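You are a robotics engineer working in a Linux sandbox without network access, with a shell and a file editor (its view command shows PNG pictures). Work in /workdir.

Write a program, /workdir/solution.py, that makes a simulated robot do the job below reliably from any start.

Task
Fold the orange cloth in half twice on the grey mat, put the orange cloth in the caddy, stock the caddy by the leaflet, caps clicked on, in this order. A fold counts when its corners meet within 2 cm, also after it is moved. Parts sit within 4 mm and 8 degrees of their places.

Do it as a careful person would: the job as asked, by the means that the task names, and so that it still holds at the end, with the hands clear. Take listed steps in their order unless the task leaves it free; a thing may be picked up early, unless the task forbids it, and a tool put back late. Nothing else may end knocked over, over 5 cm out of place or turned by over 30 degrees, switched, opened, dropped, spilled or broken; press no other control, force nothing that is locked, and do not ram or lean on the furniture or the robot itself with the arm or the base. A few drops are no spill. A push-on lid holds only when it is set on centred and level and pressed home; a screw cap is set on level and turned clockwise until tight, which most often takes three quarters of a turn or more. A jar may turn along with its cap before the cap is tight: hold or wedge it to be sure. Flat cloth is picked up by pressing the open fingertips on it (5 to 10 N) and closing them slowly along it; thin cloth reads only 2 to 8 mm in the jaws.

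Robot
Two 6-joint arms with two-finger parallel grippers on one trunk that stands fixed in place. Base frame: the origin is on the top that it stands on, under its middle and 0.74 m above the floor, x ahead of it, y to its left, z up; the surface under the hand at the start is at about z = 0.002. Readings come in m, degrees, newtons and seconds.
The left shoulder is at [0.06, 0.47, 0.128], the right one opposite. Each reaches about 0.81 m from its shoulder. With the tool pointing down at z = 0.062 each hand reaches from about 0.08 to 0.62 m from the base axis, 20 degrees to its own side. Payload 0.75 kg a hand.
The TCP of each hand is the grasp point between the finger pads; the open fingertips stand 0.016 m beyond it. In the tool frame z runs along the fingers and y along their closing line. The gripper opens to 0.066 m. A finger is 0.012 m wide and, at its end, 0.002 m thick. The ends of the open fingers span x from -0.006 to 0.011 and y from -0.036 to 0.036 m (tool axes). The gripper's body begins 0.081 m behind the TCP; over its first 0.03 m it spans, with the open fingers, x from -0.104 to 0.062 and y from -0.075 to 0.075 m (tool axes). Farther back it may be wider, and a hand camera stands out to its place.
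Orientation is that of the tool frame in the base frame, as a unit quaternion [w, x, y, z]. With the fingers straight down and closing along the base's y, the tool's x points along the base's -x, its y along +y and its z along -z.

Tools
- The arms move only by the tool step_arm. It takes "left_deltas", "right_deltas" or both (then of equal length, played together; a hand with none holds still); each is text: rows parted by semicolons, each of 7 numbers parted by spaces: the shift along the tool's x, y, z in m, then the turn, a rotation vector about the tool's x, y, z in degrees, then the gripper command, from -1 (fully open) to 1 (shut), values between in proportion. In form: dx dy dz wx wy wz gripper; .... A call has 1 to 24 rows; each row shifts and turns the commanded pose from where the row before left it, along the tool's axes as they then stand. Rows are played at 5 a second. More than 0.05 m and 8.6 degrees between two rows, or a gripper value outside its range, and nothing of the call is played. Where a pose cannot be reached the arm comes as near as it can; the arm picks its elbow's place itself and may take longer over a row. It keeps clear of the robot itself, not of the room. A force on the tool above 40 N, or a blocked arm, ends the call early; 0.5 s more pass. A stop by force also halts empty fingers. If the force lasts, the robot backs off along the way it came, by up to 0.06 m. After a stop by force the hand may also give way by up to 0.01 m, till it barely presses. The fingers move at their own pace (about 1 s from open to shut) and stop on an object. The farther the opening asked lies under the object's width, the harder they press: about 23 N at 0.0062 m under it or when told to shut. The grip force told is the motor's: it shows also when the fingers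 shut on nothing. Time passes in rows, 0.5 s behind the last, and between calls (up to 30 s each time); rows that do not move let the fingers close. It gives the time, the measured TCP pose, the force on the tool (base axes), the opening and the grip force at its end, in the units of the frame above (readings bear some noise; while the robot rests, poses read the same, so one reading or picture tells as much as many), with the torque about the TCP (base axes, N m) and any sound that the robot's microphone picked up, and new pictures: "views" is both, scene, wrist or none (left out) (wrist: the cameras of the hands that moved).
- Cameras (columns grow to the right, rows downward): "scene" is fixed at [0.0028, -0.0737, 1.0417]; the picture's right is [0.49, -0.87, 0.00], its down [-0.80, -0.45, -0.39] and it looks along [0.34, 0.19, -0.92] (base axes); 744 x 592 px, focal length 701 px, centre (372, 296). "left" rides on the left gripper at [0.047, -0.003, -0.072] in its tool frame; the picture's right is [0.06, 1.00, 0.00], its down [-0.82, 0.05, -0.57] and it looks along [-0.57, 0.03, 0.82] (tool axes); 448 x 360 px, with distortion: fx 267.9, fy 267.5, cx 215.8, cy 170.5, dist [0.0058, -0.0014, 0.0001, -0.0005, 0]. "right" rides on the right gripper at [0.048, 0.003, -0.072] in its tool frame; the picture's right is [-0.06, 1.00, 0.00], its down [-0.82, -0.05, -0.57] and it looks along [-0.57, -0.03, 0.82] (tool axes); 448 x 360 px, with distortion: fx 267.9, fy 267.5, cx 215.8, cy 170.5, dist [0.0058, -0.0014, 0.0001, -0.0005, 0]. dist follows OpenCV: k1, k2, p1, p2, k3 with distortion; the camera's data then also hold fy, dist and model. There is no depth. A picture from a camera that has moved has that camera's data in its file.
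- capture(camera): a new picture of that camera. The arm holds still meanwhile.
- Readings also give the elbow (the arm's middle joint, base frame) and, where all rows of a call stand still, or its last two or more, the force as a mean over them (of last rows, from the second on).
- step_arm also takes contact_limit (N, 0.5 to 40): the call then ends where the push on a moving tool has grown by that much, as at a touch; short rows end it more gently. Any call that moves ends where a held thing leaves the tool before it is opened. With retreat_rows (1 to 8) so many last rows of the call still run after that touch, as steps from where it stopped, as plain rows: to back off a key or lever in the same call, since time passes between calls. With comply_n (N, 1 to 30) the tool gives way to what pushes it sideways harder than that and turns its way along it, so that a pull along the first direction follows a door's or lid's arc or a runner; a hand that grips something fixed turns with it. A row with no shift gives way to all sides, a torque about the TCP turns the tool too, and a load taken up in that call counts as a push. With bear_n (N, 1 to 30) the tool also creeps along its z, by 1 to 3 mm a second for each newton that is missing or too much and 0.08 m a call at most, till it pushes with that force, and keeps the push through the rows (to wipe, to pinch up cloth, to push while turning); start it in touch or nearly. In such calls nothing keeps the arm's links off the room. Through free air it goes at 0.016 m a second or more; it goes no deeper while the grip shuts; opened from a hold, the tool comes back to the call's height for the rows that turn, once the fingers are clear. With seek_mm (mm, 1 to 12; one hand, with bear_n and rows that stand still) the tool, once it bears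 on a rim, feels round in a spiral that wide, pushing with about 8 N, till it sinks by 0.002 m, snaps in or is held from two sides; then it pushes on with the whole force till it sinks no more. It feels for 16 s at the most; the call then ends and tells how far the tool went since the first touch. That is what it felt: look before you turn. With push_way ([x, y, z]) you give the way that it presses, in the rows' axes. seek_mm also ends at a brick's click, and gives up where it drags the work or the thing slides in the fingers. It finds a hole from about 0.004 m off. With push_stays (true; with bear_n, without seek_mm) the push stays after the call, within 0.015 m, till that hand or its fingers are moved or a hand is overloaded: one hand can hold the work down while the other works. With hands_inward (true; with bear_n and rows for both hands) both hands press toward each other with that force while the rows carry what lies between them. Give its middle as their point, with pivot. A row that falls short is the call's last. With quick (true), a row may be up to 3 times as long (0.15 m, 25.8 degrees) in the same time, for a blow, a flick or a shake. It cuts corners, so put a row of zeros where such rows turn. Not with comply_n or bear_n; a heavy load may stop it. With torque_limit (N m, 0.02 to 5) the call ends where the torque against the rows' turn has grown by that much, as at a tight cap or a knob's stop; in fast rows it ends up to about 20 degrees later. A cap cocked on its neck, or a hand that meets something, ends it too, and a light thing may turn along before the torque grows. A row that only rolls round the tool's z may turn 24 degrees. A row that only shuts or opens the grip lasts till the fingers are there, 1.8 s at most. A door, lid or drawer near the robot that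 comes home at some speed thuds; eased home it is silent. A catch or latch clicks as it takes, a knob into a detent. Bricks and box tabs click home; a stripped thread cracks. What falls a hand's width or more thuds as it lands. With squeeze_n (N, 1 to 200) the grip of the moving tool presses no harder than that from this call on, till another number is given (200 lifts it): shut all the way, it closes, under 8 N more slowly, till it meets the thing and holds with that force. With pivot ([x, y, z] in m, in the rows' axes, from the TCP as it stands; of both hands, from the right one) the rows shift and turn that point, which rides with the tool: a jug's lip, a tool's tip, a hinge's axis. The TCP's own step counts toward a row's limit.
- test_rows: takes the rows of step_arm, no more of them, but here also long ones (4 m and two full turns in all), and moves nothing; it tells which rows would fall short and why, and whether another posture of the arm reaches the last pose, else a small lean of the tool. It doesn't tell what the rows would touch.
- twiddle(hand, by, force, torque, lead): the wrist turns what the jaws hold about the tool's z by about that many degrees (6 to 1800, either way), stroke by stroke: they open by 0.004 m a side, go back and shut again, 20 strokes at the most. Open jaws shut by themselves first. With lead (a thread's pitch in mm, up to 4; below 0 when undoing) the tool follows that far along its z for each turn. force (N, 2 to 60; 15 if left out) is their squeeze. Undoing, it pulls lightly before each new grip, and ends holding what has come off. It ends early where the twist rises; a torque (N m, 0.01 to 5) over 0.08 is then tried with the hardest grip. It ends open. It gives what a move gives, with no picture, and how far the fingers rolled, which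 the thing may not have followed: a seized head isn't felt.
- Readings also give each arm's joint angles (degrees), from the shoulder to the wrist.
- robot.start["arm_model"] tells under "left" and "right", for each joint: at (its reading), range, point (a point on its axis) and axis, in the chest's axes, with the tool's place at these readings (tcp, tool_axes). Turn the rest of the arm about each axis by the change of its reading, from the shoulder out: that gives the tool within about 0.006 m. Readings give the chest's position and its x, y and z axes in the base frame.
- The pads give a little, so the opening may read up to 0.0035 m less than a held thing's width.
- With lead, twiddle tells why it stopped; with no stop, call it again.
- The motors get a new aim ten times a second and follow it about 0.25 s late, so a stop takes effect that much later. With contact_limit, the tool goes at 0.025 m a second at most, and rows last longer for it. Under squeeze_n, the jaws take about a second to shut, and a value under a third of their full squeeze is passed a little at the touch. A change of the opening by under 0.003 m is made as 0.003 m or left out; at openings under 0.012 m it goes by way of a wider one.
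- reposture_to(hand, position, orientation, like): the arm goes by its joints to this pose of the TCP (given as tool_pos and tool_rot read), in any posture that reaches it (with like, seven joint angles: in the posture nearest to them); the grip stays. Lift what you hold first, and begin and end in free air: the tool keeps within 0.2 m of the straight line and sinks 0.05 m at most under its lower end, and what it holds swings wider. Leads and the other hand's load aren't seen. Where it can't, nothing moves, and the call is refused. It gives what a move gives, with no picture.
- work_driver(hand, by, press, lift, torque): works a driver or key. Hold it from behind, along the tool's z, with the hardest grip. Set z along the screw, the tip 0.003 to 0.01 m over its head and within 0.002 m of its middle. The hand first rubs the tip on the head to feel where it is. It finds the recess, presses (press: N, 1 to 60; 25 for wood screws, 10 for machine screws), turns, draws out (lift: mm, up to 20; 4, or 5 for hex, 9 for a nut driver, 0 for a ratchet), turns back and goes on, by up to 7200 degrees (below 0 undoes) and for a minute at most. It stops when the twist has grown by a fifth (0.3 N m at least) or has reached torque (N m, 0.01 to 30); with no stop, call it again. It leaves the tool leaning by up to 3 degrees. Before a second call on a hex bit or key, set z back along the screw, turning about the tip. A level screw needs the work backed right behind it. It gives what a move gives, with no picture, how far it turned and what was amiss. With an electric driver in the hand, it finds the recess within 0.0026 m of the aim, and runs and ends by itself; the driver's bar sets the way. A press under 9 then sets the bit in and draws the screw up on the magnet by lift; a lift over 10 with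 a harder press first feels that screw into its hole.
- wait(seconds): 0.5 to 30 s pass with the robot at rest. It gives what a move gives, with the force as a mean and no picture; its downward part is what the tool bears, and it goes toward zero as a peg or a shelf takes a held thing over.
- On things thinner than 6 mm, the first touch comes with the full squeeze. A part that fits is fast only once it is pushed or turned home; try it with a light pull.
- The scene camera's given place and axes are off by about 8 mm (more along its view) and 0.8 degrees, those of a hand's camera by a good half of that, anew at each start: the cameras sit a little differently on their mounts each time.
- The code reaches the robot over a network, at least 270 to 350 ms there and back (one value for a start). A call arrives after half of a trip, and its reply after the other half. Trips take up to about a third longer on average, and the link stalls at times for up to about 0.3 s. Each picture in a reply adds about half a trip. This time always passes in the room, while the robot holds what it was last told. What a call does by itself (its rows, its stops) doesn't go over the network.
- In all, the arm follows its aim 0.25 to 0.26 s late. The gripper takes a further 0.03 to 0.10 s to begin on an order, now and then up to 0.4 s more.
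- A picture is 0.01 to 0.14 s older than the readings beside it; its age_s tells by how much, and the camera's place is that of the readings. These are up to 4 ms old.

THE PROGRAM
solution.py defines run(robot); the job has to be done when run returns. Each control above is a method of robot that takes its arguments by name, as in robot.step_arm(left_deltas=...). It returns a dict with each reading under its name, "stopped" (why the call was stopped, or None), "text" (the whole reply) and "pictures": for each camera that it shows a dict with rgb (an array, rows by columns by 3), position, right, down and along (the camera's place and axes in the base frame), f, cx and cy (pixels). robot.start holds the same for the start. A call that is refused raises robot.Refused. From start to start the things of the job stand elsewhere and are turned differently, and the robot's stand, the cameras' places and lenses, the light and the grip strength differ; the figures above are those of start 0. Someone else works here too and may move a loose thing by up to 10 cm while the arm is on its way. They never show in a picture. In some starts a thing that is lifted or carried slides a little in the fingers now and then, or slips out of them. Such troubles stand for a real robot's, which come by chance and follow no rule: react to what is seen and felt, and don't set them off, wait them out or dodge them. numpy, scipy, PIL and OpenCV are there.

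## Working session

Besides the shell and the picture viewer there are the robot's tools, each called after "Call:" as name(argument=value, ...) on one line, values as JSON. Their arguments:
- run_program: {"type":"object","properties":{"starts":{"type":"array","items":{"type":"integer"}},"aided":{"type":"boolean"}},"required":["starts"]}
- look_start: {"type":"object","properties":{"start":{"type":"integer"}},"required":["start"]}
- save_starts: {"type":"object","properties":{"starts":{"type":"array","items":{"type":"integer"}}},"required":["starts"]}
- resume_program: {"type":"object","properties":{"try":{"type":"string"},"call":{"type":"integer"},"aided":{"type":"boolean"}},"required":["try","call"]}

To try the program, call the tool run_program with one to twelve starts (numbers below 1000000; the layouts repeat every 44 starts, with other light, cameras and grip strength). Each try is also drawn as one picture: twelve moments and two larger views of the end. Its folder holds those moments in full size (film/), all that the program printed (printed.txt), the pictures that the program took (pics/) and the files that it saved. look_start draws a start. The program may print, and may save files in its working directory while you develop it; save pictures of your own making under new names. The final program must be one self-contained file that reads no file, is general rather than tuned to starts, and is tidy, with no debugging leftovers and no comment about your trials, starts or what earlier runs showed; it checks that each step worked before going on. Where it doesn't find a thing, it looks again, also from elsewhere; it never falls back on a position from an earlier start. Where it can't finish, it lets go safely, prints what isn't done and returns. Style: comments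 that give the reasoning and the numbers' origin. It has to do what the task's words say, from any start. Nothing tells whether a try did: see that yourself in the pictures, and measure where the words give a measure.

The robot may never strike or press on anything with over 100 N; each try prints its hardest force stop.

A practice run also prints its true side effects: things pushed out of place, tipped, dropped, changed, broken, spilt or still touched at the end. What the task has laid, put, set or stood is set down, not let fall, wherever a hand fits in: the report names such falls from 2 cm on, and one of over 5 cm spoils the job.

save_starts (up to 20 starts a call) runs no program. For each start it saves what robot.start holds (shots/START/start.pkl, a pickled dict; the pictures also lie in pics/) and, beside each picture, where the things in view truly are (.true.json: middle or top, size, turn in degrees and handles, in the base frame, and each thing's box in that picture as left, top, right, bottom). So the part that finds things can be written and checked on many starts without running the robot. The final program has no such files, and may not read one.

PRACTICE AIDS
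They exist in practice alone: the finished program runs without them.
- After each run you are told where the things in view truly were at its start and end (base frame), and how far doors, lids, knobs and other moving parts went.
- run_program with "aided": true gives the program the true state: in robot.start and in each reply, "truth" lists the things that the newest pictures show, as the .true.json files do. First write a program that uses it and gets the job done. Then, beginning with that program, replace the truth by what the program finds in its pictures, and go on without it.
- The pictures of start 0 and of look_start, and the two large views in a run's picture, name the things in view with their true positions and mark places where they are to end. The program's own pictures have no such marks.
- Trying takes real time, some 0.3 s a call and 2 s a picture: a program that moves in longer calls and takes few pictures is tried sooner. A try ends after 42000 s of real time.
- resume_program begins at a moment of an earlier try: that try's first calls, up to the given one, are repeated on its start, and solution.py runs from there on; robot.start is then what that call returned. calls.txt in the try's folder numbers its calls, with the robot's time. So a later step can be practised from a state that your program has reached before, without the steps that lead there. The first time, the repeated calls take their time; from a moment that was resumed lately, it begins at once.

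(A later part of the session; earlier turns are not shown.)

```bash
cd /workdir && cat src/f_sheet.py src/d_room.py
```

```text
# ---------------------------------------------------------------------------------------------
# Seeing the cloth
# ---------------------------------------------------------------------------------------------

SIDE = 0.278        # of the cloth, as it measures lying flat
CLOTH_Z = 0.004     # the top of one layer on the mat


class Sheet:
    """The cloth's outline as the views show it at the height of an edge that lies on the mat."""

    @classmethod
    def seen_in(cls, views, middle, z=CLOTH_Z):
        """The largest orange thing round this place, or None."""
        grid = Map(middle - 0.36, middle + 0.36, 0.001)
        masks, seen = zip(*(grid.warp(view, view.orange(), z) for view in views))
        share = (np.array(masks) * seen).sum(0) / np.maximum(np.sum(seen, 0), 1)
        found = blobs(share > 0.5, 5000)
        dbg_views(views)  #DBG
        return cls(grid, ndimage.binary_fill_holes(found[0]), share, np.any(seen, 0)) if found else None

    def __init__(self, grid, mask, share, seen):
        self.grid, self.mask, self.share = grid, mask, share
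        self.unseen = np.sum(grow(mask, 3) & ~seen)
        self.area = self.mask.sum() * self.grid.cell ** 2 / SIDE ** 2
        self.middle = self.grid.to_table(np.argwhere(self.mask).mean(0)[::-1], 0)
        rim = max(cv2.findContours(self.mask.astype(np.uint8), cv2.RETR_EXTERNAL, cv2.CHAIN_APPROX_NONE)[0], key=len)
        self.yaw = cv2.minAreaRect(rim)[2]
        # The outline runs anticlockwise, with a point for each mm.
        rim = ndimage.gaussian_filter1d(rim[::-1, 0].astype(float), 1, 0, mode="wrap")
        run = np.r_[0, np.cumsum(norm(np.diff(rim, axis=0)))]
        self.rim = self.grid.to_table(np.stack([np.interp(np.arange(run[-1]), run, c) for c in rim.T], 1), 0)

    def border(self, way):
        """The straight line along the side that faces about this way, as (point, outward heading)."""
        way += wrap(self.yaw - way, 90)
        offsets = self.rim - self.middle
        out, along = offsets @ toward(way), offsets @ toward(way + 90)
        keep = (out > 0) & (np.abs(along) < 0.75 * np.abs(along).max())
        fit = least_squares(lambda line: line[0] + line[1] * along[keep] - out[keep], [np.median(out[keep]), 0],
                            loss="cauchy", f_scale=0.001).x
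        return self.middle + toward(way) * fit[0], way - np.degrees(np.arctan(fit[1]))

    def frame(self, way):
        """Where the four borders meet, anticlockwise from the corner ahead and to the left."""
        lines = [self.border(way + 90 * k) for k in range(4)]
        normals = np.array([toward(h)[:2] for _, h in lines])
        reach = np.array([p @ toward(h) for p, h in lines])
        return np.array([at_height(np.linalg.solve(normals[[k, k - 3]], reach[[k, k - 3]]), 0) for k in range(4)])

    def shape(self, way):
        """The frame's sides, and how far each of its corners lies off the outline."""
        frame = self.frame(way)
        return norm(frame - np.roll(frame, -1, 0)), np.array([norm(self.nearest(p) - p) for p in frame])

    def shift_in(self, view, near):
        """How a close view has the straight edge at this place shifted, or None if it is not there."""
        along = unit(np.roll(self.rim, -3, 0) - np.roll(self.rim, 3, 0))
        points = self.rim + UP * CLOTH_Z
        keep = np.flatnonzero((norm(self.rim - at_height(near, 0)) < 0.05) & view.sees(points))[::2]
        points, outward = points[keep], np.cross(along[keep], UP)
        i, found, _ = view.find_edges(points, along[keep], outward, -view.tealness, 18, 0.15)
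        beyond = ((view.on_plane(found, CLOTH_Z) - points[i]) * outward[i]).sum(1)
        if len(i) == 0 or np.sum(np.abs(beyond - np.median(beyond)) < 0.003) < 0.35 * len(keep):
            return None
        dbg("shift %.1f" % (np.median(beyond) * 1e3), np.sum(np.abs(beyond - np.median(beyond)) < 0.003), len(keep))  #DBG
        return unit(outward.sum(0)) * np.median(beyond)

    def still_in(self, view, near):
        """Whether a close view has most of the cloth round this place where it was."""
        points = self.grid.points(CLOTH_Z)[::2, ::2]
        inside = grow(self.mask, -5)[::2, ::2] & (norm(points - near) < 0.035) & view.sees(points)
        orange = sample(view.orange(), view.pixels(points[inside]), 0, False) > 0
        dbg("still", orange.sum(), inside.sum())  #DBG
        return orange.sum() >= 0.6 * inside.sum()

    def nearest(self, p):
        return self.rim[np.argmin(norm(self.rim - at_height(p, 0)))]

    def edge(self, p, way):
        """Where a line from p leaves the cloth, as a mean over the width of a pinch."""
        offsets = self.rim - at_height(p, 0)
        near = (np.abs(offsets @ toward(way + 90)) < 0.016) & (offsets @ toward(way) > 0)
        return at_height(p, 0) + toward(way) * np.median(offsets[near] @ toward(way))

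    def peaks(self):
        """Points of the outline that may be corners: (doubt, index in the outline, inward heading).

        A corner that lies free is sharp, square and at the same place in all views; the end of a
        fold is blunter, and as it stands higher the views disagree about it.
        """
        def chords(mm):
            return [unit(np.roll(self.rim, -sign * mm, 0) - self.rim) for sign in (1, -1)]

        def angles(mm):
            ahead, behind = chords(mm)
            return np.degrees(np.arctan2(np.cross(ahead, behind)[:, 2], (ahead * behind).sum(1))) % 360

        fine, mid, coarse = angles(5), angles(11), angles(22)
        disputed = ndimage.uniform_filter(4 * self.share * (1 - self.share), 21)
        result = []
        for k in np.flatnonzero((mid == ndimage.minimum_filter1d(mid, 31, mode="wrap")) & (mid < 145)):
            doubt = max(0, fine[k] - 105) + abs(mid[k] - 92) / 2 + abs(coarse[k] - 88) / 2
            doubt += 200 * sample(disputed, self.grid.to_cells(self.rim[k:k + 1]))[0]
            result.append((doubt, k, heading(sum(chords(22))[k])))
        return sorted(result)

    def hems(self):
        """Pairs of peaks that may be the ends of one hem, as (doubt, [(corner, along the hem, across it)] * 2).

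        Between neighbouring corners the outline is no longer than the hem and winds little; on
        its way to the opposite corner it has to get round a third one.
        """
        ways = np.roll(self.rim, -8, 0) - np.roll(self.rim, 8, 0)
        ways = np.degrees(np.arctan2(ways[:, 1], ways[:, 0]))
        winding = np.abs(wrap(np.roll(ways, -1) - ways))
        result = []
        for (doubt, i, inward), (other_doubt, j, other_inward) in itertools.permutations(self.peaks()[:8], 2):
            between_them = np.arange(i, i + (j - i) % len(self.rim)) % len(self.rim)
            chord = self.rim[j] - self.rim[i]
            if 0.1 < norm(chord) < SIDE + 0.012 and len(between_them) < 0.55 * len(self.rim):
                ends = (self.rim[i], inward - 45, inward + 45), (self.rim[j], other_inward + 45, other_inward - 45)
                askew = abs(wrap(ends[0][1] - heading(chord))) + abs(wrap(ends[1][1] - heading(-chord)))
                doubts = (doubt, other_doubt, askew / 6, winding[between_them[18:-18]].sum() / 5,
                          max(0, len(between_them) - 1000 * SIDE) / 2, 300 * max(0, 0.18 - norm(chord)))
                dbg_hem(ends, doubts)  #DBG
                result.append((sum(doubts), ends))
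        return sorted(result, key=lambda hem: hem[0])


def caddy_side(world):
    """How far right the caddy reaches."""
    return world.point("caddy", box_points(BLOCK[0], TRAY[1], 1))[:, 1].min()


def work_place(world):
    """Where the cloth is spread: as far left as the mat, the caddy and the right hand's reach allow."""
    x, y, _ = world.pose("mat")[0]
    return np.array([x - 0.035, min(0.03, y + MAT_HALF[0] - 0.004, caddy_side(world) - 0.02) - SIDE / 2 - 0.016, 0])


def look_at_cloth(arms, caddy_first=False):
    """Three views from nearly straight above, turned so that the fingers hide different parts.

    If they miss some of the cloth, more are added from round about.
    """
    arms.jaws.update(dict.fromkeys(SHOULDER, FULL_OPENING))
    place, tray, views = work_place(arms.world), arms.world.point("caddy", TRAY_MIDDLE), []
    on_mat = [("right", place + [*offset, 0]) for offset in ((0.03, 0), (0.03, 0.1), (0, -0.12), (-0.08, 0.03))]
    at_caddy = [("left", tray + [*offset, 0]) for offset in ((0, 0), (-0.1, -0.08))]
    for side, target in at_caddy + on_mat if caddy_first else on_mat + at_caddy:
        others, fresh = {other: PARKED[other] for other in SHOULDER if other != side}, []
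        for turn in (60, 0, -60):
            pose = looking_at(target, heading(target - SHOULDER[side]) + turn, -20, 0.245)
            if reachable(side, *pose):
                travel(arms, {side: pose, **({} if fresh else others)}, look=True)
                fresh.append(arms.view(side))
        arms.world.adjust(fresh, ("mat", "caddy"), CLOSE)
        views += fresh
        sheet = Sheet.seen_in(views, target)
        if sheet and sheet.unseen < 150:
            break
    if not sheet:
        raise Trouble("the cloth was not found")
    return sheet
# ---------------------------------------------------------------------------------------------
# Keeping clear of things
# ---------------------------------------------------------------------------------------------


def box_points(low, high, spacing=0.014):
    ticks = [np.linspace(a, b, 2 + int((b - a) / spacing)) for a, b in zip(low, high)]
    grid = np.stack(np.meshgrid(*ticks), -1).reshape(-1, 3)
    return grid[((grid == low) | (grid == high)).any(1)]


def box_distance(points, low, high):
    beyond = np.maximum(low - points, points - high)
    return norm(np.maximum(beyond, 0)) + np.minimum(beyond.max(-1), 0)


def post_distance(points, foot, radius, height):
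    """Distance from an upright cylinder."""
    out, up = norm(points[..., :2] - foot[:2]) - radius, points[..., 2] - foot[2] - height
    return np.hypot(np.maximum(out, 0), np.maximum(up, 0)) + np.minimum(np.maximum(out, up), 0)


# Pictures show the gripper's body as a cross within its stated box: the fingers' rail, a housing
# on a stalk, the camera opposite it, and the wrist behind them (tool frame).
HAND_BOXES = np.array([[[-0.035, -0.075, -0.125], [0.035, 0.075, -0.081]],
                       [[-0.106, -0.027, -0.145], [-0.035, 0.027, -0.081]],
                       [[0.035, -0.013, -0.1], [0.064, 0.013, -0.065]],
                       [[-0.038, -0.038, -0.24], [0.038, 0.038, -0.125]]])
BODY_POINTS = np.vstack([box_points(*box) for box in HAND_BOXES])
FOREARM_RADIUS = 0.045


def finger_points(opening):
    """Points round both fingers, which widen from their ends as finger_lines() tells."""
    back = np.linspace(0, 0.09, 16)[:, None, None]
    across, out = np.linspace(0, 1, 5)[:, None], np.linspace(0, 1, 3)
    x = (0.0074 + 0.18 * back) * across + np.maximum(-0.0028 - 0.363 * back, -0.033) * (1 - across)
    y = opening / 2 + np.minimum(0.002 + 0.511 * back, 0.042) * out
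    finger = np.stack(np.broadcast_arrays(x, y, TIP[2] - back), -1).reshape(-1, 3)
    return np.vstack([finger, finger * [1, -1, 1]])


def forearm_points(side, pose):
    elbow, wrist = forward(side, inverse(side, *pose))[2][2:4]
    return np.linspace(elbow, wrist, 9)


def hands_gap(poses):
    """The room between the two hands and their forearms."""
    gaps = []
    for side, other in itertools.permutations(poses):
        (p, R), (q, S) = poses[side], poses[other]
        for points, radius in ((p + BODY_POINTS[::2] @ R.T, 0), (forearm_points(side, (p, R)), FOREARM_RADIUS)):
            gaps += [box_distance((points - q) @ S, *box).min() - radius for box in HAND_BOXES]
    left, right = (forearm_points(side, poses[side]) for side in SHOULDER)
    return min(*gaps, norm(left[:, None] - right).min() - 2 * FOREARM_RADIUS)


class Room:
    """What stands on the table."""

    def __init__(self, world):
        self.world = world
        self.feet, self.stocked = {}, {}    # of the parts: on the table, and in the caddy's frame

    def parts(self):
        return {**self.feet, **{name: self.world.point("caddy", own) for name, own in self.stocked.items()}}

    def on_table(self, p):
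        """Whether a part can stand here: beside the caddy, short of the leaflet, within reach."""
        return (box_distance(self.world.own("caddy", p), BLOCK[0], TRAY[1]) > 0.003
                and -0.08 < p[0] < self.world.pose("mat")[0][0] + 0.21
                and 0.09 < norm((p - SHOULDER["left"])[:2]) < 0.68)

    def distance(self, points, skip=()):
        # The leaflet leans back by 36 degrees from about the mat's far edge, on the caddy's side.
        mat = self.world.pose("mat")[0]
        leaflet = np.maximum((mat[0] + 0.168 - points[:, 0]) * 0.81 + points[:, 2] * 0.59,
                             mat[1] + 0.21 - points[:, 1])
        found = [leaflet, mat[0] + 0.36 - points[:, 0], post_distance(points, np.zeros(3), 0.045, 1)]
        found += [post_distance(points, shoulder, 0.075, 0.06) for shoulder in SHOULDER.values()]
        own = self.world.own("caddy", points)
        inside_tray = (TRAY_HALF - np.abs(own - TRAY_MIDDLE)[:, :2]).min(1)
        found += [box_distance(own, *BLOCK), np.maximum(box_distance(own, *TRAY), inside_tray)]
        for name, foot in self.parts().items():
            if name not in skip:
                found += [post_distance(points, foot, *post) for post in PARTS[name].posts]
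        return np.min(found, 0)

    def clearance(self, pose, opening, skip=()):
        """The least room round the hand. The table counts only for what is not a finger."""
        p, R = pose
        body, fingers = p + BODY_POINTS @ R.T, p + finger_points(opening) @ R.T
        return min(body[:, 2].min(), self.distance(np.vstack([body, fingers]), skip).min())


def tip_pose(tip, angles):
    """The TCP pose that has the fingertips' end at this place; angles as tool_rot() takes them."""
    R = tool_rot(*angles)
    return tip - R @ TIP, R


def strain(side, pose):
    """A cost, in the measure of degrees of tilt, that grows as the elbow straightens."""
    return 3 * max(0, 62 - inverse(side, *pose)[2]) if reachable(side, *pose) else np.inf


def wrist_roll(side, place):
    return inverse(side, *tip_pose(*place))[5]


def stances(room, side, choices, opening, rises=(0,), skip=(), most=30):
    """The usable ones among (cost, fingertip place, angles), best first, also when so much higher."""
    rated = [(cost + np.hypot(*angles[1:]) + max(strain(side, tip_pose(tip + UP * h, angles)) for h in rises),
              tip, angles) for cost, tip, angles in choices]
    usable = []
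    for cost, tip, angles in sorted(rated, key=lambda choice: choice[0]):
        if cost == np.inf or len(usable) == most:
            break
        clear = min(room.clearance(tip_pose(tip + UP * h, angles), opening, skip) for h in rises)
        if clear > 0.008:
            usable.append((cost + 3000 * max(0, 0.022 - clear), tip, angles))
    return sorted(usable, key=lambda choice: choice[0])


def good_stances(room, choices, opening, rises=(0,)):
    """For one hand or two that leave each other room: {side: (fingertip place, angles)}, best first.

    There is one for each way round that the wrists can be rolled.
    """
    each = [[(cost, place, wrist_roll(side, place) > 0)
             for cost, *place in stances(room, side, options, opening, rises, most=60)]
            for side, options in choices.items()]
    given = set()
    for together in sorted(itertools.product(*each), key=lambda pair: sum(choice[0] for choice in pair)):
        _, places, rolls = zip(*together)
        poses = {side: tip_pose(*place) for side, place in zip(choices, places)}
        if rolls not in given and (len(poses) == 1 or hands_gap(poses) > 0.02):
            given.add(rolls)
            yield dict(zip(choices, places))


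def best_stance(room, choices, opening, rises=(0,)):
    return next(good_stances(room, choices, opening, rises), None)


def aloft(side, pose):
    """The pose lifted to the safe height, and drawn toward the shoulder if that overstretches the arm."""
    p, R = at_height(pose[0], max(pose[0][2], SAFE_Z)), pose[1]
    while inverse(side, p, R)[2] < 42:
        p = p + 0.005 * unit(at_height(SHOULDER[side] - p, 0))
    return p, R


def travel(arms, goals, look=False):
    """Up to the safe height, across and down. A hand that would be in the way is parked first."""
    def routes(ends):
        return {side: [aloft(side, arms.pose(side)), aloft(side, end), end] for side, end in ends.items()}

    def roomy(ends):
        ways = {side: [arms.pose(side)] * 9 for side in SHOULDER}
        ways.update({side: between(side, *route[:2], np.linspace(0.2, 1, 8)) + route[2:]
                     for side, route in routes(ends).items()})
        return all(hands_gap(dict(zip(ways, poses))) > 0.015 for poses in zip(*ways.values()))

    if not roomy(goals):
        arms.move_all(routes(PARKED))
    return arms.move_all(routes(goals), look=look)
```

```bash
cd /workdir && cat src/c_arm.py src/e_find.py
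```

```text
# ---------------------------------------------------------------------------------------------
# Moving the arms
# ---------------------------------------------------------------------------------------------

ROWS_PER_CALL = 24
ROW_TURN = 6.0      # of the 8.6 degrees that a row may turn; the rest is room for the trailing
TRAVEL = 0.03       # m a row (0.15 m/s) in free air
GIVE = 0.2          # degrees that a joint's reading lags for each N m, measured against the table
SAFE_Z = 0.19       # the fingertips then clear the tallest part, 0.118, with a cap in them


def trailing(side, joints, way):
    """How far each joint's command lies ahead of its reading; way (-1 to 1) is how it last turned.

    Measured in free air: the friction has a fixed part and one that grows with the load, and the
    shoulder also droops under the load.
    """
    load = gravity_torque(side, joints)
    friction = np.array([0.12, 0.15, 0.1, 0.12, 0.12, 0.12]) + np.array([0, 0.1, 0.07, 0, 0, 0]) * np.abs(load)
    return way * friction - np.array([0, 0.17, 0, 0, 0, 0]) * load


class Arms:
    """Both arms, addressed in true poses.

    Rows are steps from the last command, which is never told. It is taken to lie ahead of the
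    joint readings by the trailing, so each move also makes up for what the one before fell short.
    """

    def __init__(self, robot, world):
        self.robot, self.world, self.reply = robot, world, robot.start
        self.way = {side: np.zeros(6) for side in SHOULDER}
        self.snaps = 0      # heard so far
        self.lead = {}      # of a command that was left beyond something firm
        self.jaws = {side: self.opening(side) for side in SHOULDER}

    def joints(self, side):
        return inverse(side, *read_pose(self.reply, side))

    def pose(self, side):
        return self.world.tool_pose(side, self.joints(side))

    def tip(self, side):
        p, R = self.pose(side)
        return p + R @ TIP

    def opening(self, side):
        return self.reply[side + "_opening"]

    def told(self, side):
        """The joint readings that the last command would give in free air."""
        return self.joints(side) + self.lead.get(side, 0)

    def play(self, tracks, look=False, tied=False, **options):
        """Run equally long tracks of (joint readings, opening), one per hand, as rows.

        Says whether they ran to their end. What hands fall short that are tied to something is
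        not made up for: that would wind the soft arms up, and they would spring when let go.
        """
        steps = [self.steps(side, track) for side, track in tracks.items()]
        rows = []
        for together in zip(*steps):    # a step that is too long for one row is split
            parts = 1 + int(max(max(norm(shift) / 0.049, norm(turn) / 8.5) for shift, turn, _ in together))
            rows += [[" ".join(f"{v:.6f}" for v in (*shift @ rot(turn * k / parts) / parts, *turn / parts, grip))
                      for shift, turn, grip in together] for k in range(parts)]
        for first in range(0, len(rows), ROWS_PER_CALL):
            lines = zip(*rows[first:first + ROWS_PER_CALL])
            last = first + ROWS_PER_CALL >= len(rows)
            self.reply = self.robot.step_arm(**{side + "_deltas": "; ".join(own) for side, own in zip(tracks, lines)},
                                             views="wrist" if look and last else "none", **options)
            self.snaps += "snap" in self.reply["text"]
            dbg_move(self, {s: t[first:first + ROWS_PER_CALL] or t for s, t in tracks.items()}, options)  #DBG
            if self.reply["stopped"] or "out of reach" in self.reply["text"]:
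                return False
        if tied:
            self.lead.update({side: track[-1][0] - self.joints(side) for side, track in tracks.items()})
        return True

    def steps(self, side, track):
        """(shift, turn, gripper command) from each command of the track to the next."""
        before, steps = self.told(side), []
        self.lead.pop(side, None)
        p0, R0 = forward(side, before + trailing(side, before, self.way[side]))[:2]
        for joints, self.jaws[side] in track:
            # A joint that is asked for a tenth of a degree or more counts as turning that way.
            self.way[side] = np.clip(self.way[side] + 20 * (joints - before), -1, 1)
            p, R = forward(side, joints + trailing(side, joints, self.way[side]))[:2]
            steps.append((R0.T @ (p - p0), rotvec(R0.T @ R), np.clip(1 - 2 * self.jaws[side] / FULL_OPENING, -1, 1)))
            before, p0, R0 = joints, p, R
        return steps

    def track(self, routes, step):
        """Tracks along routes of poses; the hands pass their n-th poses at the same time."""
        tracks = {side: [] for side in routes}
        here = {side: self.world.tool_pose(side, self.told(side)) for side in routes}
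        *_, last = legs = list(zip(*routes.values()))
        for leg in legs:
            count = 0 if leg is not last else 1
            for side, end in zip(routes, leg):
                swing, roll = swing_and_roll(side, here[side], end)
                count = max(count, norm(end[0] - here[side][0]) / step, np.hypot(norm(swing), roll) / ROW_TURN)
            count = int(np.ceil(count - 1e-3))
            for side, end in zip(routes, leg):
                poses = between(side, here[side], end, np.linspace(0, 1, count + 1)[1:])
                tracks[side] += [(self.world.joints_for(side, pose), self.jaws[side]) for pose in poses]
                here[side] = end
        return tracks

    def move_all(self, routes, step=TRAVEL, rest=0, look=False, **options):
        tracks = self.track(routes, step)
        # A picture is up to 0.14 s older than its readings, so the hand rests a row before it.
        rest = max(rest, int(look))
        return self.play({side: t + t[-1:] * rest for side, t in tracks.items()}, look, **options)

    def move(self, side, *route, **options):
        return self.move_all({side: route}, **options)

    def set_jaws(self, openings, rows=1, look=False, **options):
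        tracks = {side: [(self.joints(side), o)
                         for o in np.linspace(self.jaws[side], opening, rows + 1)[1:]]
                  for side, opening in openings.items()}
        return self.play(tracks, look, **options)

    def settle(self, poses, within=0.001, tries=3):
        """Move again till the fingertips lie this close to where the poses put them."""
        for _ in range(tries):
            off = {side: [pose] for side, pose in poses.items()
                   if norm(self.tip(side) - pose[0] - pose[1] @ TIP) > within}
            if off:
                self.move_all(off, rest=1)

    def push(self, side, pose, force=0.0, rows=4):
        """Go to a pose that may be blocked, and press down on it with this force.

        Each joint is led by its own share of the load. A command that merely lies lower would
        tilt the soft arm and drag the work sideways.
        """
        start, end = self.told(side), self.world.joints_for(side, pose)
        end = end - GIVE * force * jacobian(side, end)[2]
        track = [(joints, self.jaws[side]) for joints in np.linspace(start, end, rows + 1)[1:]]
        self.play({side: track + track[-1:]}, tied=True)

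    def view(self, side):
        """The hand's picture at the end of the last move, or a new one."""
        if side not in self.reply.get("pictures", {}):
            self.reply = {**self.reply, "pictures": self.robot.capture(camera=side)["pictures"]}
        return View(self.reply, side, self.world)

    def look(self, poses):
        self.move_all({side: [pose] for side, pose in poses.items()}, look=True)
        return [self.view(side) for side in poses]


# ---------------------------------------------------------------------------------------------
# The first look round
# ---------------------------------------------------------------------------------------------

def survey_pose(x, y, yaw):
    return np.array([x, y, 0.27]), tool_rot(yaw, -12)


# Places over the table from which the cameras cover all that the hands can reach. The fingers hide
# the lower corners of a picture, so the views overlap and turn.
SURVEY = [{"left": survey_pose(*left), "right": survey_pose(*right)} for left, right in (
    ((0.33, 0.42, 0), (0.27, -0.16, 10)), ((0.30, 0.24, 0), (0.25, -0.30, 40)),
    ((0.33, 0.20, -50), (0.36, -0.34, 90)), ((0.27, 0.32, -110), (0.20, -0.22, -10)),
    ((0.30, 0.42, -150), (0.40, -0.26, 130)), ((0.42, 0.36, -120), (0.30, -0.22, 60)))]
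ELSEWHERE = [survey_pose(*place) for place in (
    (0.26, 0.50, 20), (0.40, 0.46, -60), (0.38, 0.24, 60), (0.28, 0.16, 40), (0.22, 0.14, -60),
    (0.26, 0.10, -140), (0.16, 0.24, -150), (0.24, 0.30, 170))]
PARKED = {"left": (np.array([0.30, 0.36, 0.27]), tool_rot(-20)),
          "right": (np.array([0.28, -0.44, 0.27]), tool_rot(20))}


def check_poses(side, target, turns, leans, height):
    """Reachable poses that look at the target from several sides."""
    outward = heading(target - SHOULDER[side])
    poses = [looking_at(target, outward + turn, lean, height) for turn, lean in zip(turns, leans)]
    return [pose for pose in poses if reachable(side, *pose) and pose[0][0] < 0.45]


def survey(arms):
    """Find the mat and the caddy, and calibrate both arms on them. Gives the views."""
    world = arms.world
    arms.set_jaws({side: FULL_OPENING for side in SHOULDER})
    views = [view for poses in SURVEY for view in arms.look(poses)]
    for side in SHOULDER:
        own = [view for view in views if view.side == side]
        world.mounts[side] = (np.mean([v.given_mount[0] for v in own], 0),
                              Rotation.from_matrix([v.given_mount[1] for v in own]).mean().as_matrix())
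        world.learn_cast(own)
    world.adjust(views, ("fingers",), WIDE)

    mat = find_rectangle(views, View.grey, MAT_HALF, MAT_TOP)
    if mat is None:
        raise Trouble("the mat was not found")
    world.put("mat", *mat)
    if not find_caddy(world, [view for view in views if view.side == "left"], ("mat",)):
        raise Trouble("the caddy was not found")
    world.adjust(views, ("mat", "caddy"), WIDE, keep=False)

    # Lower and leaning postures, like those of the work, pin the joints' zeros down.
    middle = world.pose("mat")[0]
    for offset, turns, leans in (((0.12, 0.1), (-25, 25), (25, 10)), ((-0.1, 0.1), (-70, 0, 70), (0, 20, 0)),
                                 ((0.1, -0.1), (-40, 40), (-15, 15))):
        for pose in check_poses("right", middle + [*offset, 0], turns, leans, 0.16):
            views += arms.look({"right": pose})
    arms.move("right", PARKED["right"])
    for target, turns, leans in ((world.point("caddy", SOCKETS.mean(0)), (-100, -35, 35, 100), (0, -15, 0, 0)),
                                 (middle + [-0.05, 0.13, 0], (-20, 15), (15, 30)),
                                 (middle + [0.08, 0.08, 0], (0,), (35,))):
        for pose in check_poses("left", target, turns, leans, 0.18):
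            views += arms.look({"left": pose})
    arms.move("left", PARKED["left"])
    world.adjust(views, ("mat", "caddy"), WIDE)
    return views
# ---------------------------------------------------------------------------------------------
# Finding the parts
# ---------------------------------------------------------------------------------------------


class Part:
    """A turned part. Its frame has the origin in the middle of its foot and z along its axis.

    profile: (height, radius) in mm, measured in side views, as far up as it has its own colour.
    grip: the height of the fingertips (mm) that hold it, and the squeeze (N).
    posts: (radius, height) in mm of the cylinders that enclose it.
    colour: the mask of its pixels in a view. contrast: an image that falls at its outline.
    marks: rings of a telling colour as (height, radius, degrees that they face up, colour).
    """

    def __init__(self, profile, posts, grip, colour, contrast, marks, plain_top=True):
        self.profile, self.posts = np.array(profile) * 1e-3, np.array(posts) * 1e-3
        self.colour, self.contrast, self.marks = colour, contrast, marks
        self.radius, self.height = self.posts.max(0)
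        self.grip, self.squeeze = grip[0] * 1e-3, grip[1]
        self.middle = self.profile[:, 0].max() / 2
        self.points = np.array([toward(a) * r + UP * z for z, r in self.profile for a in range(0, 360, 12)])
        self.ring = np.arange(len(self.points)) // 30
        self.rings = len(profile) - (not plain_top)

    def outline(self, view, pose):
        """Points along the outline as the view has it, with their tangents and outward ways."""
        points = pose[0] + self.points @ pose[1].T
        pixels = view.pixels(points)
        hull = cv2.convexHull(pixels.astype(np.float32), returnPoints=False).ravel()
        at, along = [np.zeros((0, 3))], [np.zeros((0, 3))]
        for a, b in zip(hull, np.roll(hull, -1)):
            lower, upper = sorted(self.ring[[a, b]])
            if upper - lower <= 1 and upper < self.rings:    # other sides of the hull bridge a hollow
                count = int(min(norm(pixels[b] - pixels[a]) / 4, 40)) + 1
                at.append(points[a] + np.outer((np.arange(count) + 0.5) / count, points[b] - points[a]))
                along.append(np.tile(unit(points[b] - points[a]), (count, 1)))
        at, along = np.vstack(at), np.vstack(along)
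        return at, along, at - points.mean(0)

    def cover(self, view, pose):
        """The pixels that the part may take up."""
        mask = np.zeros(view.shape, np.uint8)
        for radius, height in self.posts:
            rims = np.array([toward(a) * radius + UP * z for z in (0, height) for a in range(0, 360, 30)])
            rims = pose[0] + rims @ pose[1].T
            if view.depth(rims).min() > 0.02:
                cv2.fillConvexPoly(mask, cv2.convexHull(np.round(view.pixels(rims)).astype(np.int32)), 1)
        return mask > 0

    def fit(self, views, pose, spread, free, contrast=None, spans=(16, 12, 8, 5, 3, 3)):
        """Fit the pose to the outline. spread: how far it may be off along and about its own axes."""
        start, images = pose, [(contrast or self.contrast)(view) for view in views]
        axes = np.kron(np.eye(2), pose[1])
        for span in spans:
            H = axes / np.square(spread) @ axes.T
            g = H @ difference(pose, start)
            for view, image, unhidden in zip(views, images, free):
                at, along, outward = self.outline(view, pose)
                i, found, normal = view.find_edges(at, along, outward, image, span, 0.15, unhidden)
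                slopes = view.slopes(at[i], normal)
                J = np.hstack([slopes * 1e-3, np.radians(np.cross(at[i] - pose[0], slopes))])
                miss = ((view.pixels(at[i]) - found) * normal).sum(1)
                weights = 1 / (max(1.0, span / 3) ** 2 + miss ** 2)
                H += J.T @ (J * weights[:, None])
                g += J.T @ (weights * miss)
            pose = moved(pose, -np.linalg.solve(H, g))
        return pose

    def likeness(self, views, pose, free):
        """Two shares: how well the part's colour fills its outline and ends there, and its marks show."""
        hits, seen = np.zeros((2, 1 + len(self.marks)))
        round_it = np.array([toward(a) for a in range(0, 360, 20)]) @ pose[1].T
        for view, unhidden in zip(views, free):
            at, _, outward = self.outline(view, pose)
            inside, edge, mask = view.pixels(at - outward * 0.3), view.pixels(at), self.colour(view)
            outside = edge + unit(edge - inside) * np.maximum(4, norm(edge - inside) * 0.8)[:, None]
            shown = sample(unhidden, inside, 0, False) & sample(unhidden, outside, 0, False)
            hits[0] += np.sum(shown * (1.0 * sample(mask, inside, 0) - sample(mask, outside, 0))) / max(len(at), 1)
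            seen[0] += shown.sum() / max(len(at), 1)
            for k, (z, radius, rise, colour) in enumerate(self.marks, 1):
                points = pose[0] + (pose[1][:, 2] * z + round_it * radius) * 1e-3
                facing = unit(round_it + pose[1][:, 2] * np.tan(np.radians(rise)))
                shown = (unit(view.at - points) * facing).sum(1) > 0.25
                shown &= sample(unhidden, view.pixels(points), 0, False)
                hits[k] += np.mean(shown & sample(colour(view), view.pixels(points), 0))
                seen[k] += shown.mean()
        shares = hits / (seen + 0.05)
        return max(shares[0], 0), shares[1:].min()


def is_red(view):
    return (view.red > 0.8) & (view.red > -1.5 * view.blue)


def is_yellow(view):
    return (view.blue < -0.85) & (view.red > 0.05) & (view.red < 0.15 - 0.28 * view.blue)


def is_green(view):
    return (view.red < -0.05) & (view.blue < -0.2 + 0.15 * view.red) & ~view.teal()


def is_lime(view):
    return (view.red < 0.02) & (view.blue < -0.7) & (view.blue < 2 * view.red)


def is_blue(view):
    return (view.blue > 0.05) & (view.red < -0.2)


def is_white(view):
    return (view.blue > -0.33) & (np.abs(view.red) < 0.22) & (view.light > view.table_light - 0.5)


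def is_dark(view):
    return (view.light < view.table_light - 0.7) & (np.abs(view.red - 0.2) < 0.4) & (view.blue > -0.5)


def is_black(view):
    return (view.light < view.table_light - 0.6) & (view.blue > -0.36) & (np.abs(view.red - 0.1) < 0.3)


# In the order of the search: the plainer parts are looked for where the striking ones are not.
PARTS = {
    "blower": Part([(0, 20.5), (26, 21), (40, 23.2), (50, 23.3), (60, 20.8), (70, 16.5), (81, 6)],
                   [(23.5, 74), (10, 118)], (31, 10), is_red, lambda v: -v.tealness, [(55, 22, 15, is_red)]),
    "tube": Part([(0, 12.5), (67, 12.5), (77, 9.5)], [(12.5, 79)], (39, 200),
                 is_yellow, lambda v: v.tealness + v.warmth, [(45, 12.5, 0, is_yellow)], plain_top=False),
    "pot": Part([(0, 17), (36, 17), (44, 14.5)], [(17, 44)], (24, 200),
                is_green, lambda v: v.tealness, [(44, 7, 89, is_lime)]),
    "bottle": Part([(0, 15.8), (66, 15.8), (74, 11.5), (85, 9)], [(16, 74), (10, 96)], (40, 200),
                   lambda v: is_white(v) | is_blue(v), lambda v: -v.warmth,
                   [(52, 15.8, 0, is_blue), (72, 12.5, 30, is_white)]),
    "lid": Part([(0, 18), (15, 17.7)], [(18, 15)], (3.5, 200), is_green, lambda v: v.tealness, [(15, 11, 89, is_green)]),
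    "blue cap": Part([(0, 12), (29, 11.7)], [(12, 29)], (7, 200), is_blue, lambda v: -v.warmth, [(29, 6, 89, is_blue)]),
    "black cap": Part([(0, 13), (17, 12.7)], [(13, 17)], (4, 200), is_dark, lambda v: -v.light, [(17, 7, 89, is_black)])}
STANDING = np.r_[15, 15, 0.3, 0.01, 0.01, 0.01]
LIKE_ENOUGH = 0.3


def upright(foot):
    return np.asarray(foot, float), np.eye(3)


def covers(view, room, but=()):
    masks = [PARTS[name].cover(view, upright(foot)) for name, foot in room.parts().items() if name not in but]
    return np.any([np.zeros(view.shape, bool), *masks], 0)


def unhidden(view, room, name):
    """The pixels where no finger and no other known part can hide this one or pass for it."""
    return view.free & ~covers(view, room, (name,))


def find_part(room, name, views):
    """The foot of a part that stands on the table, or None."""
    part = PARTS[name]
    free = [unhidden(view, room, name) for view in views]
    height, radius, rise, telling = part.marks[0]
    guesses = []
    for view, shown in zip(views, free):
        for blob in blobs(grow(grow(telling(view) & shown, 2), -3), 15)[:10]:
            middle = view.on_plane(np.argwhere(blob).mean(0)[::-1], height * 1e-3)
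            area = blob.sum() * (view.depth(middle) / view.focal[0]) ** 2
            if 0.2 * part.radius ** 2 < area < 3 * part.radius * (part.height + 2 * part.radius):
                # Of an upright wall only the half toward the camera shows.
                behind = unit(at_height(middle - view.at, 0)) * 0.7e-3 * radius * (rise == 0)
                guesses.append(at_height(middle, 0) + behind)
    best = LIKE_ENOUGH, None
    for k, foot in enumerate(guesses):
        if room.on_table(foot) and all(norm(foot - earlier) > 0.006 for earlier in guesses[:k]):
            near = [i for i, view in enumerate(views) if view.sees((foot + UP * part.middle)[None])[0]]
            near_views, near_free = [views[i] for i in near], [free[i] for i in near]
            pose = part.fit(near_views, upright(foot), STANDING, near_free)
            likeness = np.prod(part.likeness(near_views, pose, near_free))
            if likeness > best[0]:
                best = likeness, at_height(pose[0], 0)
            dbg_like(name, foot, pose[0], likeness, len(near))  #DBG
    return best[1]
```

```bash
cd /workdir && python dev/s2.py 121 | cut -c1-200; cat dev/s2.py | head -50; cat dev/x16.py
```

```text
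1   far 10,-6,4  | dn 11,126,20  2,133,21  | -5,-4,3    0,6,9     0,-2,2   m12 | h56 -7,-2,0   -9,-2,0   -3,1,1   m13
10  far -5,-10,5 | dn -6,101,37  4,133,13  | -18,-5,6   14,1,8    5,0,2    m32
11  far 8,-5,3   | dn 12,121,25  8,124,23  | 5,-9,6     -7,-9,8   8,-9,4   m15 | h62 -4,-9,-1  -2,-9,4   0,-3,1   m23
14  far 6,-3,0   | dn -8,129,21  -11,138,10| -9,-5,11   -6,5,8    1,-1,5   m15 | h53 -11,-9,-2 -12,-13,1 -2,-1,1  m26
16  far 10,5,-1  | dn 16,135,21  2,133,18  | 8,0,5      7,10,6    5,5,3    m14 | h52 -16,-5,3  -12,-6,1  -4,-2,0  m13
17  far 9,-5,2   | dn 7,125,24   -1,134,16 | -3,1,2     0,5,8     -3,-3,0  m11 | h66 -8,-5,-2  -8,2,-2   0,0,0    m13
2   far 3,-1,0   | dn -7,132,21  -7,137,14 | -1,2,13    4,7,14    2,0,1    m16 | h63 -9,-2,3   -10,4,4   -2,-1,5  m22
3   far 8,-6,0   | dn 6,116,25   -4,134,21 | -3,2,8     1,8,7     1,-2,2   m11 | h62 -7,-9,0   -7,-11,0  -2,-1,0  m14
5   far 5,3,2    | dn 22,105,4   6,114,8   | 3,-6,4     7,9,5     3,4,2    m15 | h50 -6,-3,-1  -4,0,2    -2,-1,0  m18
6   far 8,6,2    | dn 28,108,8   -1,131,16 | -10,-12,-1 -2,3,10   3,3,1    m20
6   far 11,-7,-2 | dn -2,128,17  -3,132,22 | -3,4,12    2,15,10   -2,1,2   m18 | h64 -7,-5,3   -3,-3,1   -1,0,0   m17
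8   far 7,-4,0   | dn 8,126,20   3,133,19  | -4,-12,8   1,-5,10   0,-4,2   m15 | h65 -13,0,-3  -16,6,-3  -2,1,0   m21
far 8,-4,1 ±3,3,1; L3 -3,-4,6 ±6,7,4; L4 1,6,8 ±4,4,2; L2 2,0,2 ±2,3,1; dL3 -8,-5,0 ±3,5,2; dL4 -9,-3,1 ±5,9,1; dL2 -2,-1,0 ±1,1,0
"""fold-2 / stow statistics: corners relative to L1 as (u outward, v far, z)"""
import glob,sys,re,itertools,numpy as np
np.set_printoptions(linewidth=200)
R={};f=lambda a:','.join('%d'%round(x) for x in a)
for d in [d for r in sys.argv[1:] for d in sorted(glob.glob('/workdir/runs/'+r+'*'))]:
    L=open(d+'/dbg.txt').read().split('\n');row={};txt=''
    for i,l in enumerate(L):
        if l.startswith('rel '):row[l.split()[1]]=np.array(eval(l[l.index('['):]))
        if l.startswith('cloth'):c=np.array(eval(l[6:l.index(']]')+2]),float)
        if l.startswith('plan') and 'None' not in l:plan=l
        if l.startswith('sheet packet') and 'patted' in row:
            if txt:print(txt)
            s,p=row['start'],row['patted'];m=re.search(r'MIS (\d+)',l)[1]
            txt='%-3s far %-9s| dn %-10s %-10s| %-10s %-9s %-8s m%s'%(d.split('_start')[1],f(s[0]-s[1]),f(row['down'][0]),f(row['down'][1]),f(p[0]-p[2]),f(p[1]-p[2]),f(p[3]-p[2]),m)
            for k,v in(('far',s[0]-s[1]),('L3',p[0]-p[2]),('L4',p[1]-p[2]),('L2',p[3]-p[2])):R.setdefault(k,[]).append(v)
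            a=np.radians(84);A=np.array([[-np.cos(a),-np.sin(a),0],[np.sin(a),-np.cos(a),0],[0,0,1]]);q=c@A.T
            K=list(min(itertools.permutations(range(4)),key=lambda k:np.abs(q[list(k)]-q.mean(0)-p+p.mean(0)).sum()));row={}
        if l.startswith('sheet tray') and txt:
            e=np.array(eval(plan[5:])[-1]['l'][:2])-c.mean(0)[:2];h=np.arctan2(e[1],e[0]);a=h+np.pi/4
            q=(c@np.array([[-np.cos(a),-np.sin(a),0],[np.sin(a),-np.cos(a),0],[0,0,1]]).T)[K];D=q-q[2]-(p-p[2])
            for k,v in(('dL3',D[0]),('dL4',D[1]),('dL2',D[3])):R.setdefault(k,[]).append(v)
            print(txt,'| h%d %-9s %-9s %-8s m%s'%(np.degrees(h),f(D[0]),f(D[1]),f(D[3]),re.search(r'MIS (\d+)',l)[1]));txt=''
    if txt:print(txt)
print('; '.join('%s %s ±%s'%(k,f(np.median(v,0)),f(1.48*np.median(np.abs(v-np.median(v,0)),0))) for k,v in R.items()))
def main(robot):
    arms=Arms(robot,World());views=survey(arms);room=Room(arms.world);dbg_save('survey',arms)
    note_parts(room,[v for v in views if v.side=='left'][:6],list(PARTS));dbg('found',len(room.feet))
    fold_and_stow(arms,room)
```

```bash
cd /workdir && cat dev/hook.py | head -300 | cut -c1-180
```

```text
# ---- dev only ----
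import pickle, os, sys, time, traceback
np.set_printoptions(precision=4, suppress=True, linewidth=220)
LOG = []; TAG = ['']; OFF = [0]
def dbg(*a):
    with open('dbg.txt', 'a') as f: print(*a, file=f)
def dbg_tag(t): TAG[0] = t; dbg('##', t)
def dbg_img(name, im):
    os.makedirs('dbg', exist_ok=True); cv2.imwrite('dbg/%03d_%s.jpg' % (len(LOG) - 1, name), im)
def dbg_move(arms, tracks, options):
    r = arms.reply; LOG[-1][1]['_state'] = arms.world.state.copy()
    extra = [l for l in r['text'].split('\n') if not l.startswith(('left_', 'right_', 'chest', 'left joints', 'right joints', 'time_s', 'truth', 'stops so far'))]
    g=hands_gap({s:arms.pose(s) for s in SHOULDER})
    if g<.012:dbg('## GAP %.0f'%(g*1e3))
    for s in tracks:
        dbg('%3d %4.0f' % (len(LOG) - 1, r['time_s']), s[0], 'n%d' % len(tracks[s]), np.round(arms.tip(s), 4), 'e', np.round(difference(arms.pose(s), arms.world.tool_pose(s, tracks
def dbg_truth(name):
    for _, r in LOG[::-1]:
        for t in r.get('truth', []):
            if t['name'] == name: return t
class Rec:
    def __init__(s, robot):
        s.r = robot; s.start = robot.start; s.Refused = robot.Refused; LOG.append(('start', dict(robot.start)))
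    def __getattr__(s, name):
        def f(**k):
            r = getattr(s.r, name)(**k); d = dict(r); d['_call'] = (name, k); LOG.append((TAG[0], d)); return r
        return f
def dbg_key(r): return tuple(np.round(np.r_[r['time_s'], r['left_tool_pos'], r['right_tool_pos']], 4).tolist())
def dbg_save(name, arms, **extra):
    """state for resuming at the present call"""
    a = {k: v for k, v in vars(arms).items() if k not in ('robot', 'world', 'reply')}
    pickle.dump((dbg_key(arms.reply), dict(vars(arms.world)), a, extra), open('state_%s_%d.pkl' % (name, OFF[0] + len(LOG) - 1), 'wb'))
    dbg('saved', name, OFF[0] + len(LOG) - 1, arms.reply['time_s'])
def dbg_resume(robot):
    """arms, extra for a resumed try, or None"""
    import glob
    if robot.start['time_s'] == 0: return None
    key = np.array(dbg_key(robot.start)); best = None
    for f in glob.glob('/workdir/runs/*/state_*.pkl'):
        try: k, w, a, extra = pickle.load(open(f, 'rb'))
        except Exception: continue
        d = np.abs(np.array(k) - key) @ np.r_[0.001, np.ones(6)]
        if best is None or d < best[0]: best = d, f, w, a, extra
    d, f, w, a, extra = best; dbg('resumed', f, d); OFF[0] = int(f[:-4].split('_')[-1])
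    world = World(); vars(world).update(w); arms = Arms(robot, world); vars(arms).update({k: v for k, v in a.items() if k not in ('told', 'lead')})
    return arms, extra
def dbg_begin(robot):
    got = dbg_resume(robot)
    if got: return got[0]
    arms = Arms(robot, World()); survey(arms); w = arms.world
    for s in SHOULDER: dbg(s, np.round(w.arm(s), 1))
    for t, n in (('mat', 'grey mat'), ('caddy', 'teal cleaning caddy')): dbg(t, w.pose(t)[0], heading(w.pose(t)[1][:, 0]), dbg_truth(n))
    dbg_save('survey', arms); return arms
def dev_run(robot, main):
    try: main(Rec(robot))
    except Exception: dbg(traceback.format_exc()); print(traceback.format_exc().split("\n")[-2][-120:])
    finally:
        for _, r in LOG:
            if 'pictures' in r: r['pictures'] = {c: {**P, 'rgb': None, 'png': cv2.imencode('.png', P['rgb'])[1]} for c, P in r['pictures'].items()}
        pickle.dump(LOG, open('log.pkl', 'wb'))
LIKE = []
def dbg_like(*a): LIKE.append(a)
SH=dict(zip(['bottle','blower','tube','pot','blue cap','black cap','lid'],['white spray bottle','red air blower','yellow swab tube','green putty pot','blue bottle cap','black tube 
def dbg_name(): return os.getcwd().split('/')[-1].replace('start','')
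def dbg_part(v,poses,tag):
    if not LOG:return
    im=cv2.resize(np.ascontiguousarray(v.rgb[...,::-1]),None,fx=2,fy=2,interpolation=cv2.INTER_CUBIC)
    P=[PARTS[n].outline(v,p)[0] for n,p in poses]+[v.world.point('caddy',e.at) for e in(CADDY_EDGES,RIM_EDGES)];P=np.vstack(P)
    for p in v.pixels(P)[v.depth(P)>.02]:cv2.circle(im,tuple(np.clip((p+.5)*2-.5,-1e4,1e4).round().astype(int).tolist()),2,(255,0,255),-1)
    cv2.putText(im,dbg_name()+' %d '%(len(LOG)-1)+tag,(3,40),0,1.4,(0,255,255),3);dbg_img('P_'+tag.replace(' ',''),im)
def dbg_lost(arms,name,load):
    dbg('## LOST',name,'held' if load else 'pick',arms.reply['stopped'])
    if 'truth' in LOG[0][1]:arms.robot.capture(camera='scene');dbg(dbg_truth(SH[name]))
def dbg_result(arms,room,name):
    if 'truth' not in LOG[0][1]:return
    arms.robot.capture(camera='left');t=dbg_truth(SH[name]);c=dbg_truth('teal cleaning caddy');own=(np.array(t['centre'])-c['centre'])@rot_z(c['yaw'])
    dbg('## RESULT',name,((np.r_[own[:2],t['foot_top_z'][0]]-room.stocked[name])*1e3).round(1),t['tilt'],'caddy',c['centre'][:2],c['yaw'])
def dbg_held(arms,load,own=None):
    v=arms.view('left');dbg_part(v,[(load.name,load.pose(v.tool))],'held '+load.name)
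    if 'truth' not in LOG[0][1]:return
    t=dbg_truth(SH[load.name]);c=dbg_truth('teal cleaning caddy');f=load.pose(arms.pose('left'))[0]
    tp=arms.world.point('caddy',(at_height(np.array(t['centre'])-c['centre'],0))@rot_z(c['yaw']))
    d=(at_height(tp,t['foot_top_z'][0])-f)@arms.pose('left')[1]
    dbg('true',(d*1e3).round(1),t['tilt'],'' if own is None else ('off',((tp-arms.world.point('caddy',own))@arms.pose('left')[1]*1e3)[:2].round(1).tolist()))
def dbg_at(arms,load,aim,f=''):
    dbg("at",f,((load.pose(arms.pose(HAND))[0]-aim)@arms.pose(HAND)[1]*[1e3,1e3,-1e3]).round(1),arms.reply["left_contact_force"][2],(arms.reply["stopped"] or "")[:12],arms.snaps)
HEMS=[]
def dbg_hem(e,d):HEMS.append((e,d))
VIEWS=[[]];CORN=[None]
def dbg_views(v):VIEWS[0]=v
def dbg_shift(arms):
    t=dbg_truth('grey mat');p,R=arms.world.pose('mat');A=rot_z(wrap(heading(R[:,0])-90,180))
    return lambda q:at_height(p+A@(np.array(q)-t['top']),q[2])
def dbg_corners(arms):
    t=dbg_truth('orange cloth')
    if not t:return np.zeros((0,3))
    f=dbg_shift(arms);c=CORN[0]=np.array([f(q) for q in t['own_corners']])
    dbg('cloth',(c*1e3).round().astype(int).tolist(),t['lies_open'],t['top_z'],'sides',(norm(c-np.roll(c,1,0))*1e3).round().astype(int),'diag',(norm(c[:2]-c[2:])*1e3).round().astyp
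    return c
def dbg_pair(d,corners,way=0):
    c=CORN[0];f=lambda p:'?' if c is None else (lambda d:str(d.argmin()) if d.min()<.012 else '%d~'%d.argmin() if d.min()<.03 else 'x')(norm(c[:,:2]-p[:2]))
    dbg('## pair','%d%s'%(d,'b' if way<0 else 'f'),'-'.join(f(v[0]) for v in corners.values()))
def dbg_plan(x):dbg('plan',[{s[0]:np.round(np.r_[st[s][0][:2]*1e3,wrap(st[s][1][0]),st[s][1][1:]]).astype(int).tolist() for s in st} if st else None for st in x])
def dbg_look(arms,sh,folds,way=None):
    tag=['heap' if len([1 for t,_ in LOG if t])==0 else 'laid','strip','packet','tray'][folds];dbg_tag(tag);c=dbg_corners(arms)
    sides,gaps=sh.shape([0,FOLD_WAY,FOLD_WAY,FOLD_WAY][folds]);m=''
    if len(c) and folds:
        D=norm(c[:,None]-c);m='MIS %d'%(1e3*(np.sort(D,1)[:,1].max() if folds==1 else D.max()))
    dbg('sheet %s %.3f'%(tag,sh.area),(sides*1e3).round().astype(int).tolist(),(gaps*1e3).round().astype(int).tolist(),m,'unseen',sh.unseen)
    dbg_sheet(sh,c,tag,.19 if folds<2 else .12);dbg_save(tag,arms)
def dbg_sheet(sh,c,tag,half=.19):
    cell=half/300;u=np.arange(half,-half,-cell)[:600];m=sh.middle;X,Y=np.meshgrid(m[0]+u,m[1]+u,indexing='ij');P=np.stack([X,Y,X*0+.004],-1)
    acc=np.zeros((600,600,3));n=np.zeros((600,600,1))
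    for v in VIEWS[0]:
        px=v.pixels(P).astype(np.float32);im=cv2.remap(np.ascontiguousarray(v.rgb[...,::-1]),px[...,0],px[...,1],cv2.INTER_CUBIC);s=v.sees(P)[...,None];acc+=im*s;n+=s
    im=(acc/np.maximum(n,1)).astype(np.uint8);f=lambda p:(int((m[1]+half-p[1])/cell),int((m[0]+half-p[0])/cell))
    for k,p in enumerate(c):cv2.circle(im,f(p),4,(0,255,0),2);cv2.putText(im,str(k),f(p),0,1,(255,255,255),2)
    cv2.putText(im,dbg_name()+' '+tag,(3,40),0,1.4,(0,255,255),3);dbg_img('S_'+tag,im)

FILM=[0]
def dbg_leg(arms,k):
    if not FILM[0]:return
    r=arms.robot.capture(camera='scene');P=r['pictures']['scene'];t=dbg_truth('orange cloth');c=np.array(t['own_corners']);D=norm(c[:,None]-c)
    m=np.array(t['centre'])-P['position'];u=int(P['cx']+P['f']*(m@P['right'])/(m@P['along']));v=int(P['cy']+P['f']*(m@P['down'])/(m@P['along']))
    im=np.pad(P['rgb'][...,::-1],((200,200),(200,200),(0,0)))[v+90:v+310,u+90:u+310];im=cv2.resize(np.ascontiguousarray(im),(600,600),interpolation=cv2.INTER_CUBIC)
    cv2.putText(im,'leg%d %d'%(k,D.max()*1e3),(3,40),0,1.4,(0,255,255),3);dbg_img('S_leg',im);dbg('leg',k,(c*1e3).round().astype(int).tolist(),[(arms.tip(s)*1e3).round().astype(int
def variant(V):
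    """next variant of a batch of resumes"""
    try:k=int(open('/workdir/dev/count').read())
    except Exception:k=0
    open('/workdir/dev/count','w').write(str(k+1));dbg('pinch variant',V[k%len(V)]);return V[k%len(V)]

def dbg_snap(arms,name,side='right'):
    im=cv2.resize(np.ascontiguousarray(arms.view(side).rgb[0:300,70:370,::-1]),(600,600),interpolation=cv2.INTER_CUBIC);cv2.putText(im,dbg_name()+' '+name,(3,40),0,1.4,(0,255,255),
REL={}
def dbg_rel(arms,tag,inward=None):
    """corners as upper 1, lower 1, lower 2, upper 2: outward, along, up"""
    if 'truth' not in LOG[0][1]:return
    arms.robot.capture(camera='scene');c=np.array(dbg_truth('orange cloth')['own_corners'])
    if inward is not None:REL['u']=-toward(inward)
    u=REL['u'];v=np.cross(UP,u)
    if tag=='start':
        a=[k for k in range(4) if c[k]@v>c.mean(0)@v];pairs=[(k,[j for j in((k+1)%4,(k-1)%4) if j not in a][0]) for k in a];pairs.sort(key=lambda p:-c[list(p),2].sum()-.3*(c[list(p
        REL['k']=[pairs[0][0],pairs[1][0],pairs[1][1],pairs[0][1]]
    c=c[REL['k']]
    if inward is not None:REL['o']=c[1:3].mean(0)
    o=REL['o'];dbg('rel',tag,(np.c_[(c-o)@u,(c-o)@v,c[:,2]]*1e3).round().astype(int).tolist())
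def dbg_ends(arms,points,ways,tag):
    for p,way in zip(points,ways):
        R=tool_rot(way,0);cam=at_height(p,.13)-toward(way)*.045;pose=cam-R@[.047,0,-.072],R;arms.jaws['right']=FULL_OPENING
        if reachable('right',*pose):
            travel(arms,{'right':pose},look=True);dbg_snap(arms,tag);LOG[-1][1]['_end']=(tag,p,way)

def dbg_second(st,page):
    f=lambda R:'%d/%d'%(np.degrees(np.arcsin(R[0,2])),np.degrees(np.arcsin(R[1,2])))
    dbg('theta',st and [int(wrap(a)) for a in st['left'][1]],page and ' '.join(f(R) for _,R in page['left'])+' R '+f(page['right'][-1][1]))

MORE=[0]
def dbg_more(arms,tag,side='right'):
    if MORE[0]:
        if tag in('wall','o40'):dbg_rel(arms,tag)
        dbg_snap(arms,tag,side)
def dbg_trail(arms):
    if not MORE[0]:return
    arms.robot.capture(camera='scene');c=np.array(dbg_truth('orange cloth')['own_corners']);d=arms.tip('left')-c.mean(0);h=heading(d)
    c=c[REL['k']] if REL else c;f=(c[:2].mean(0)-c[2:].mean(0))@rot_z(h)
    dbg('pinch h%d m%d f%d,%d'%(h,1e3*norm(c[:,None]-c).max(),f[0]*1e3,f[1]*1e3))
```

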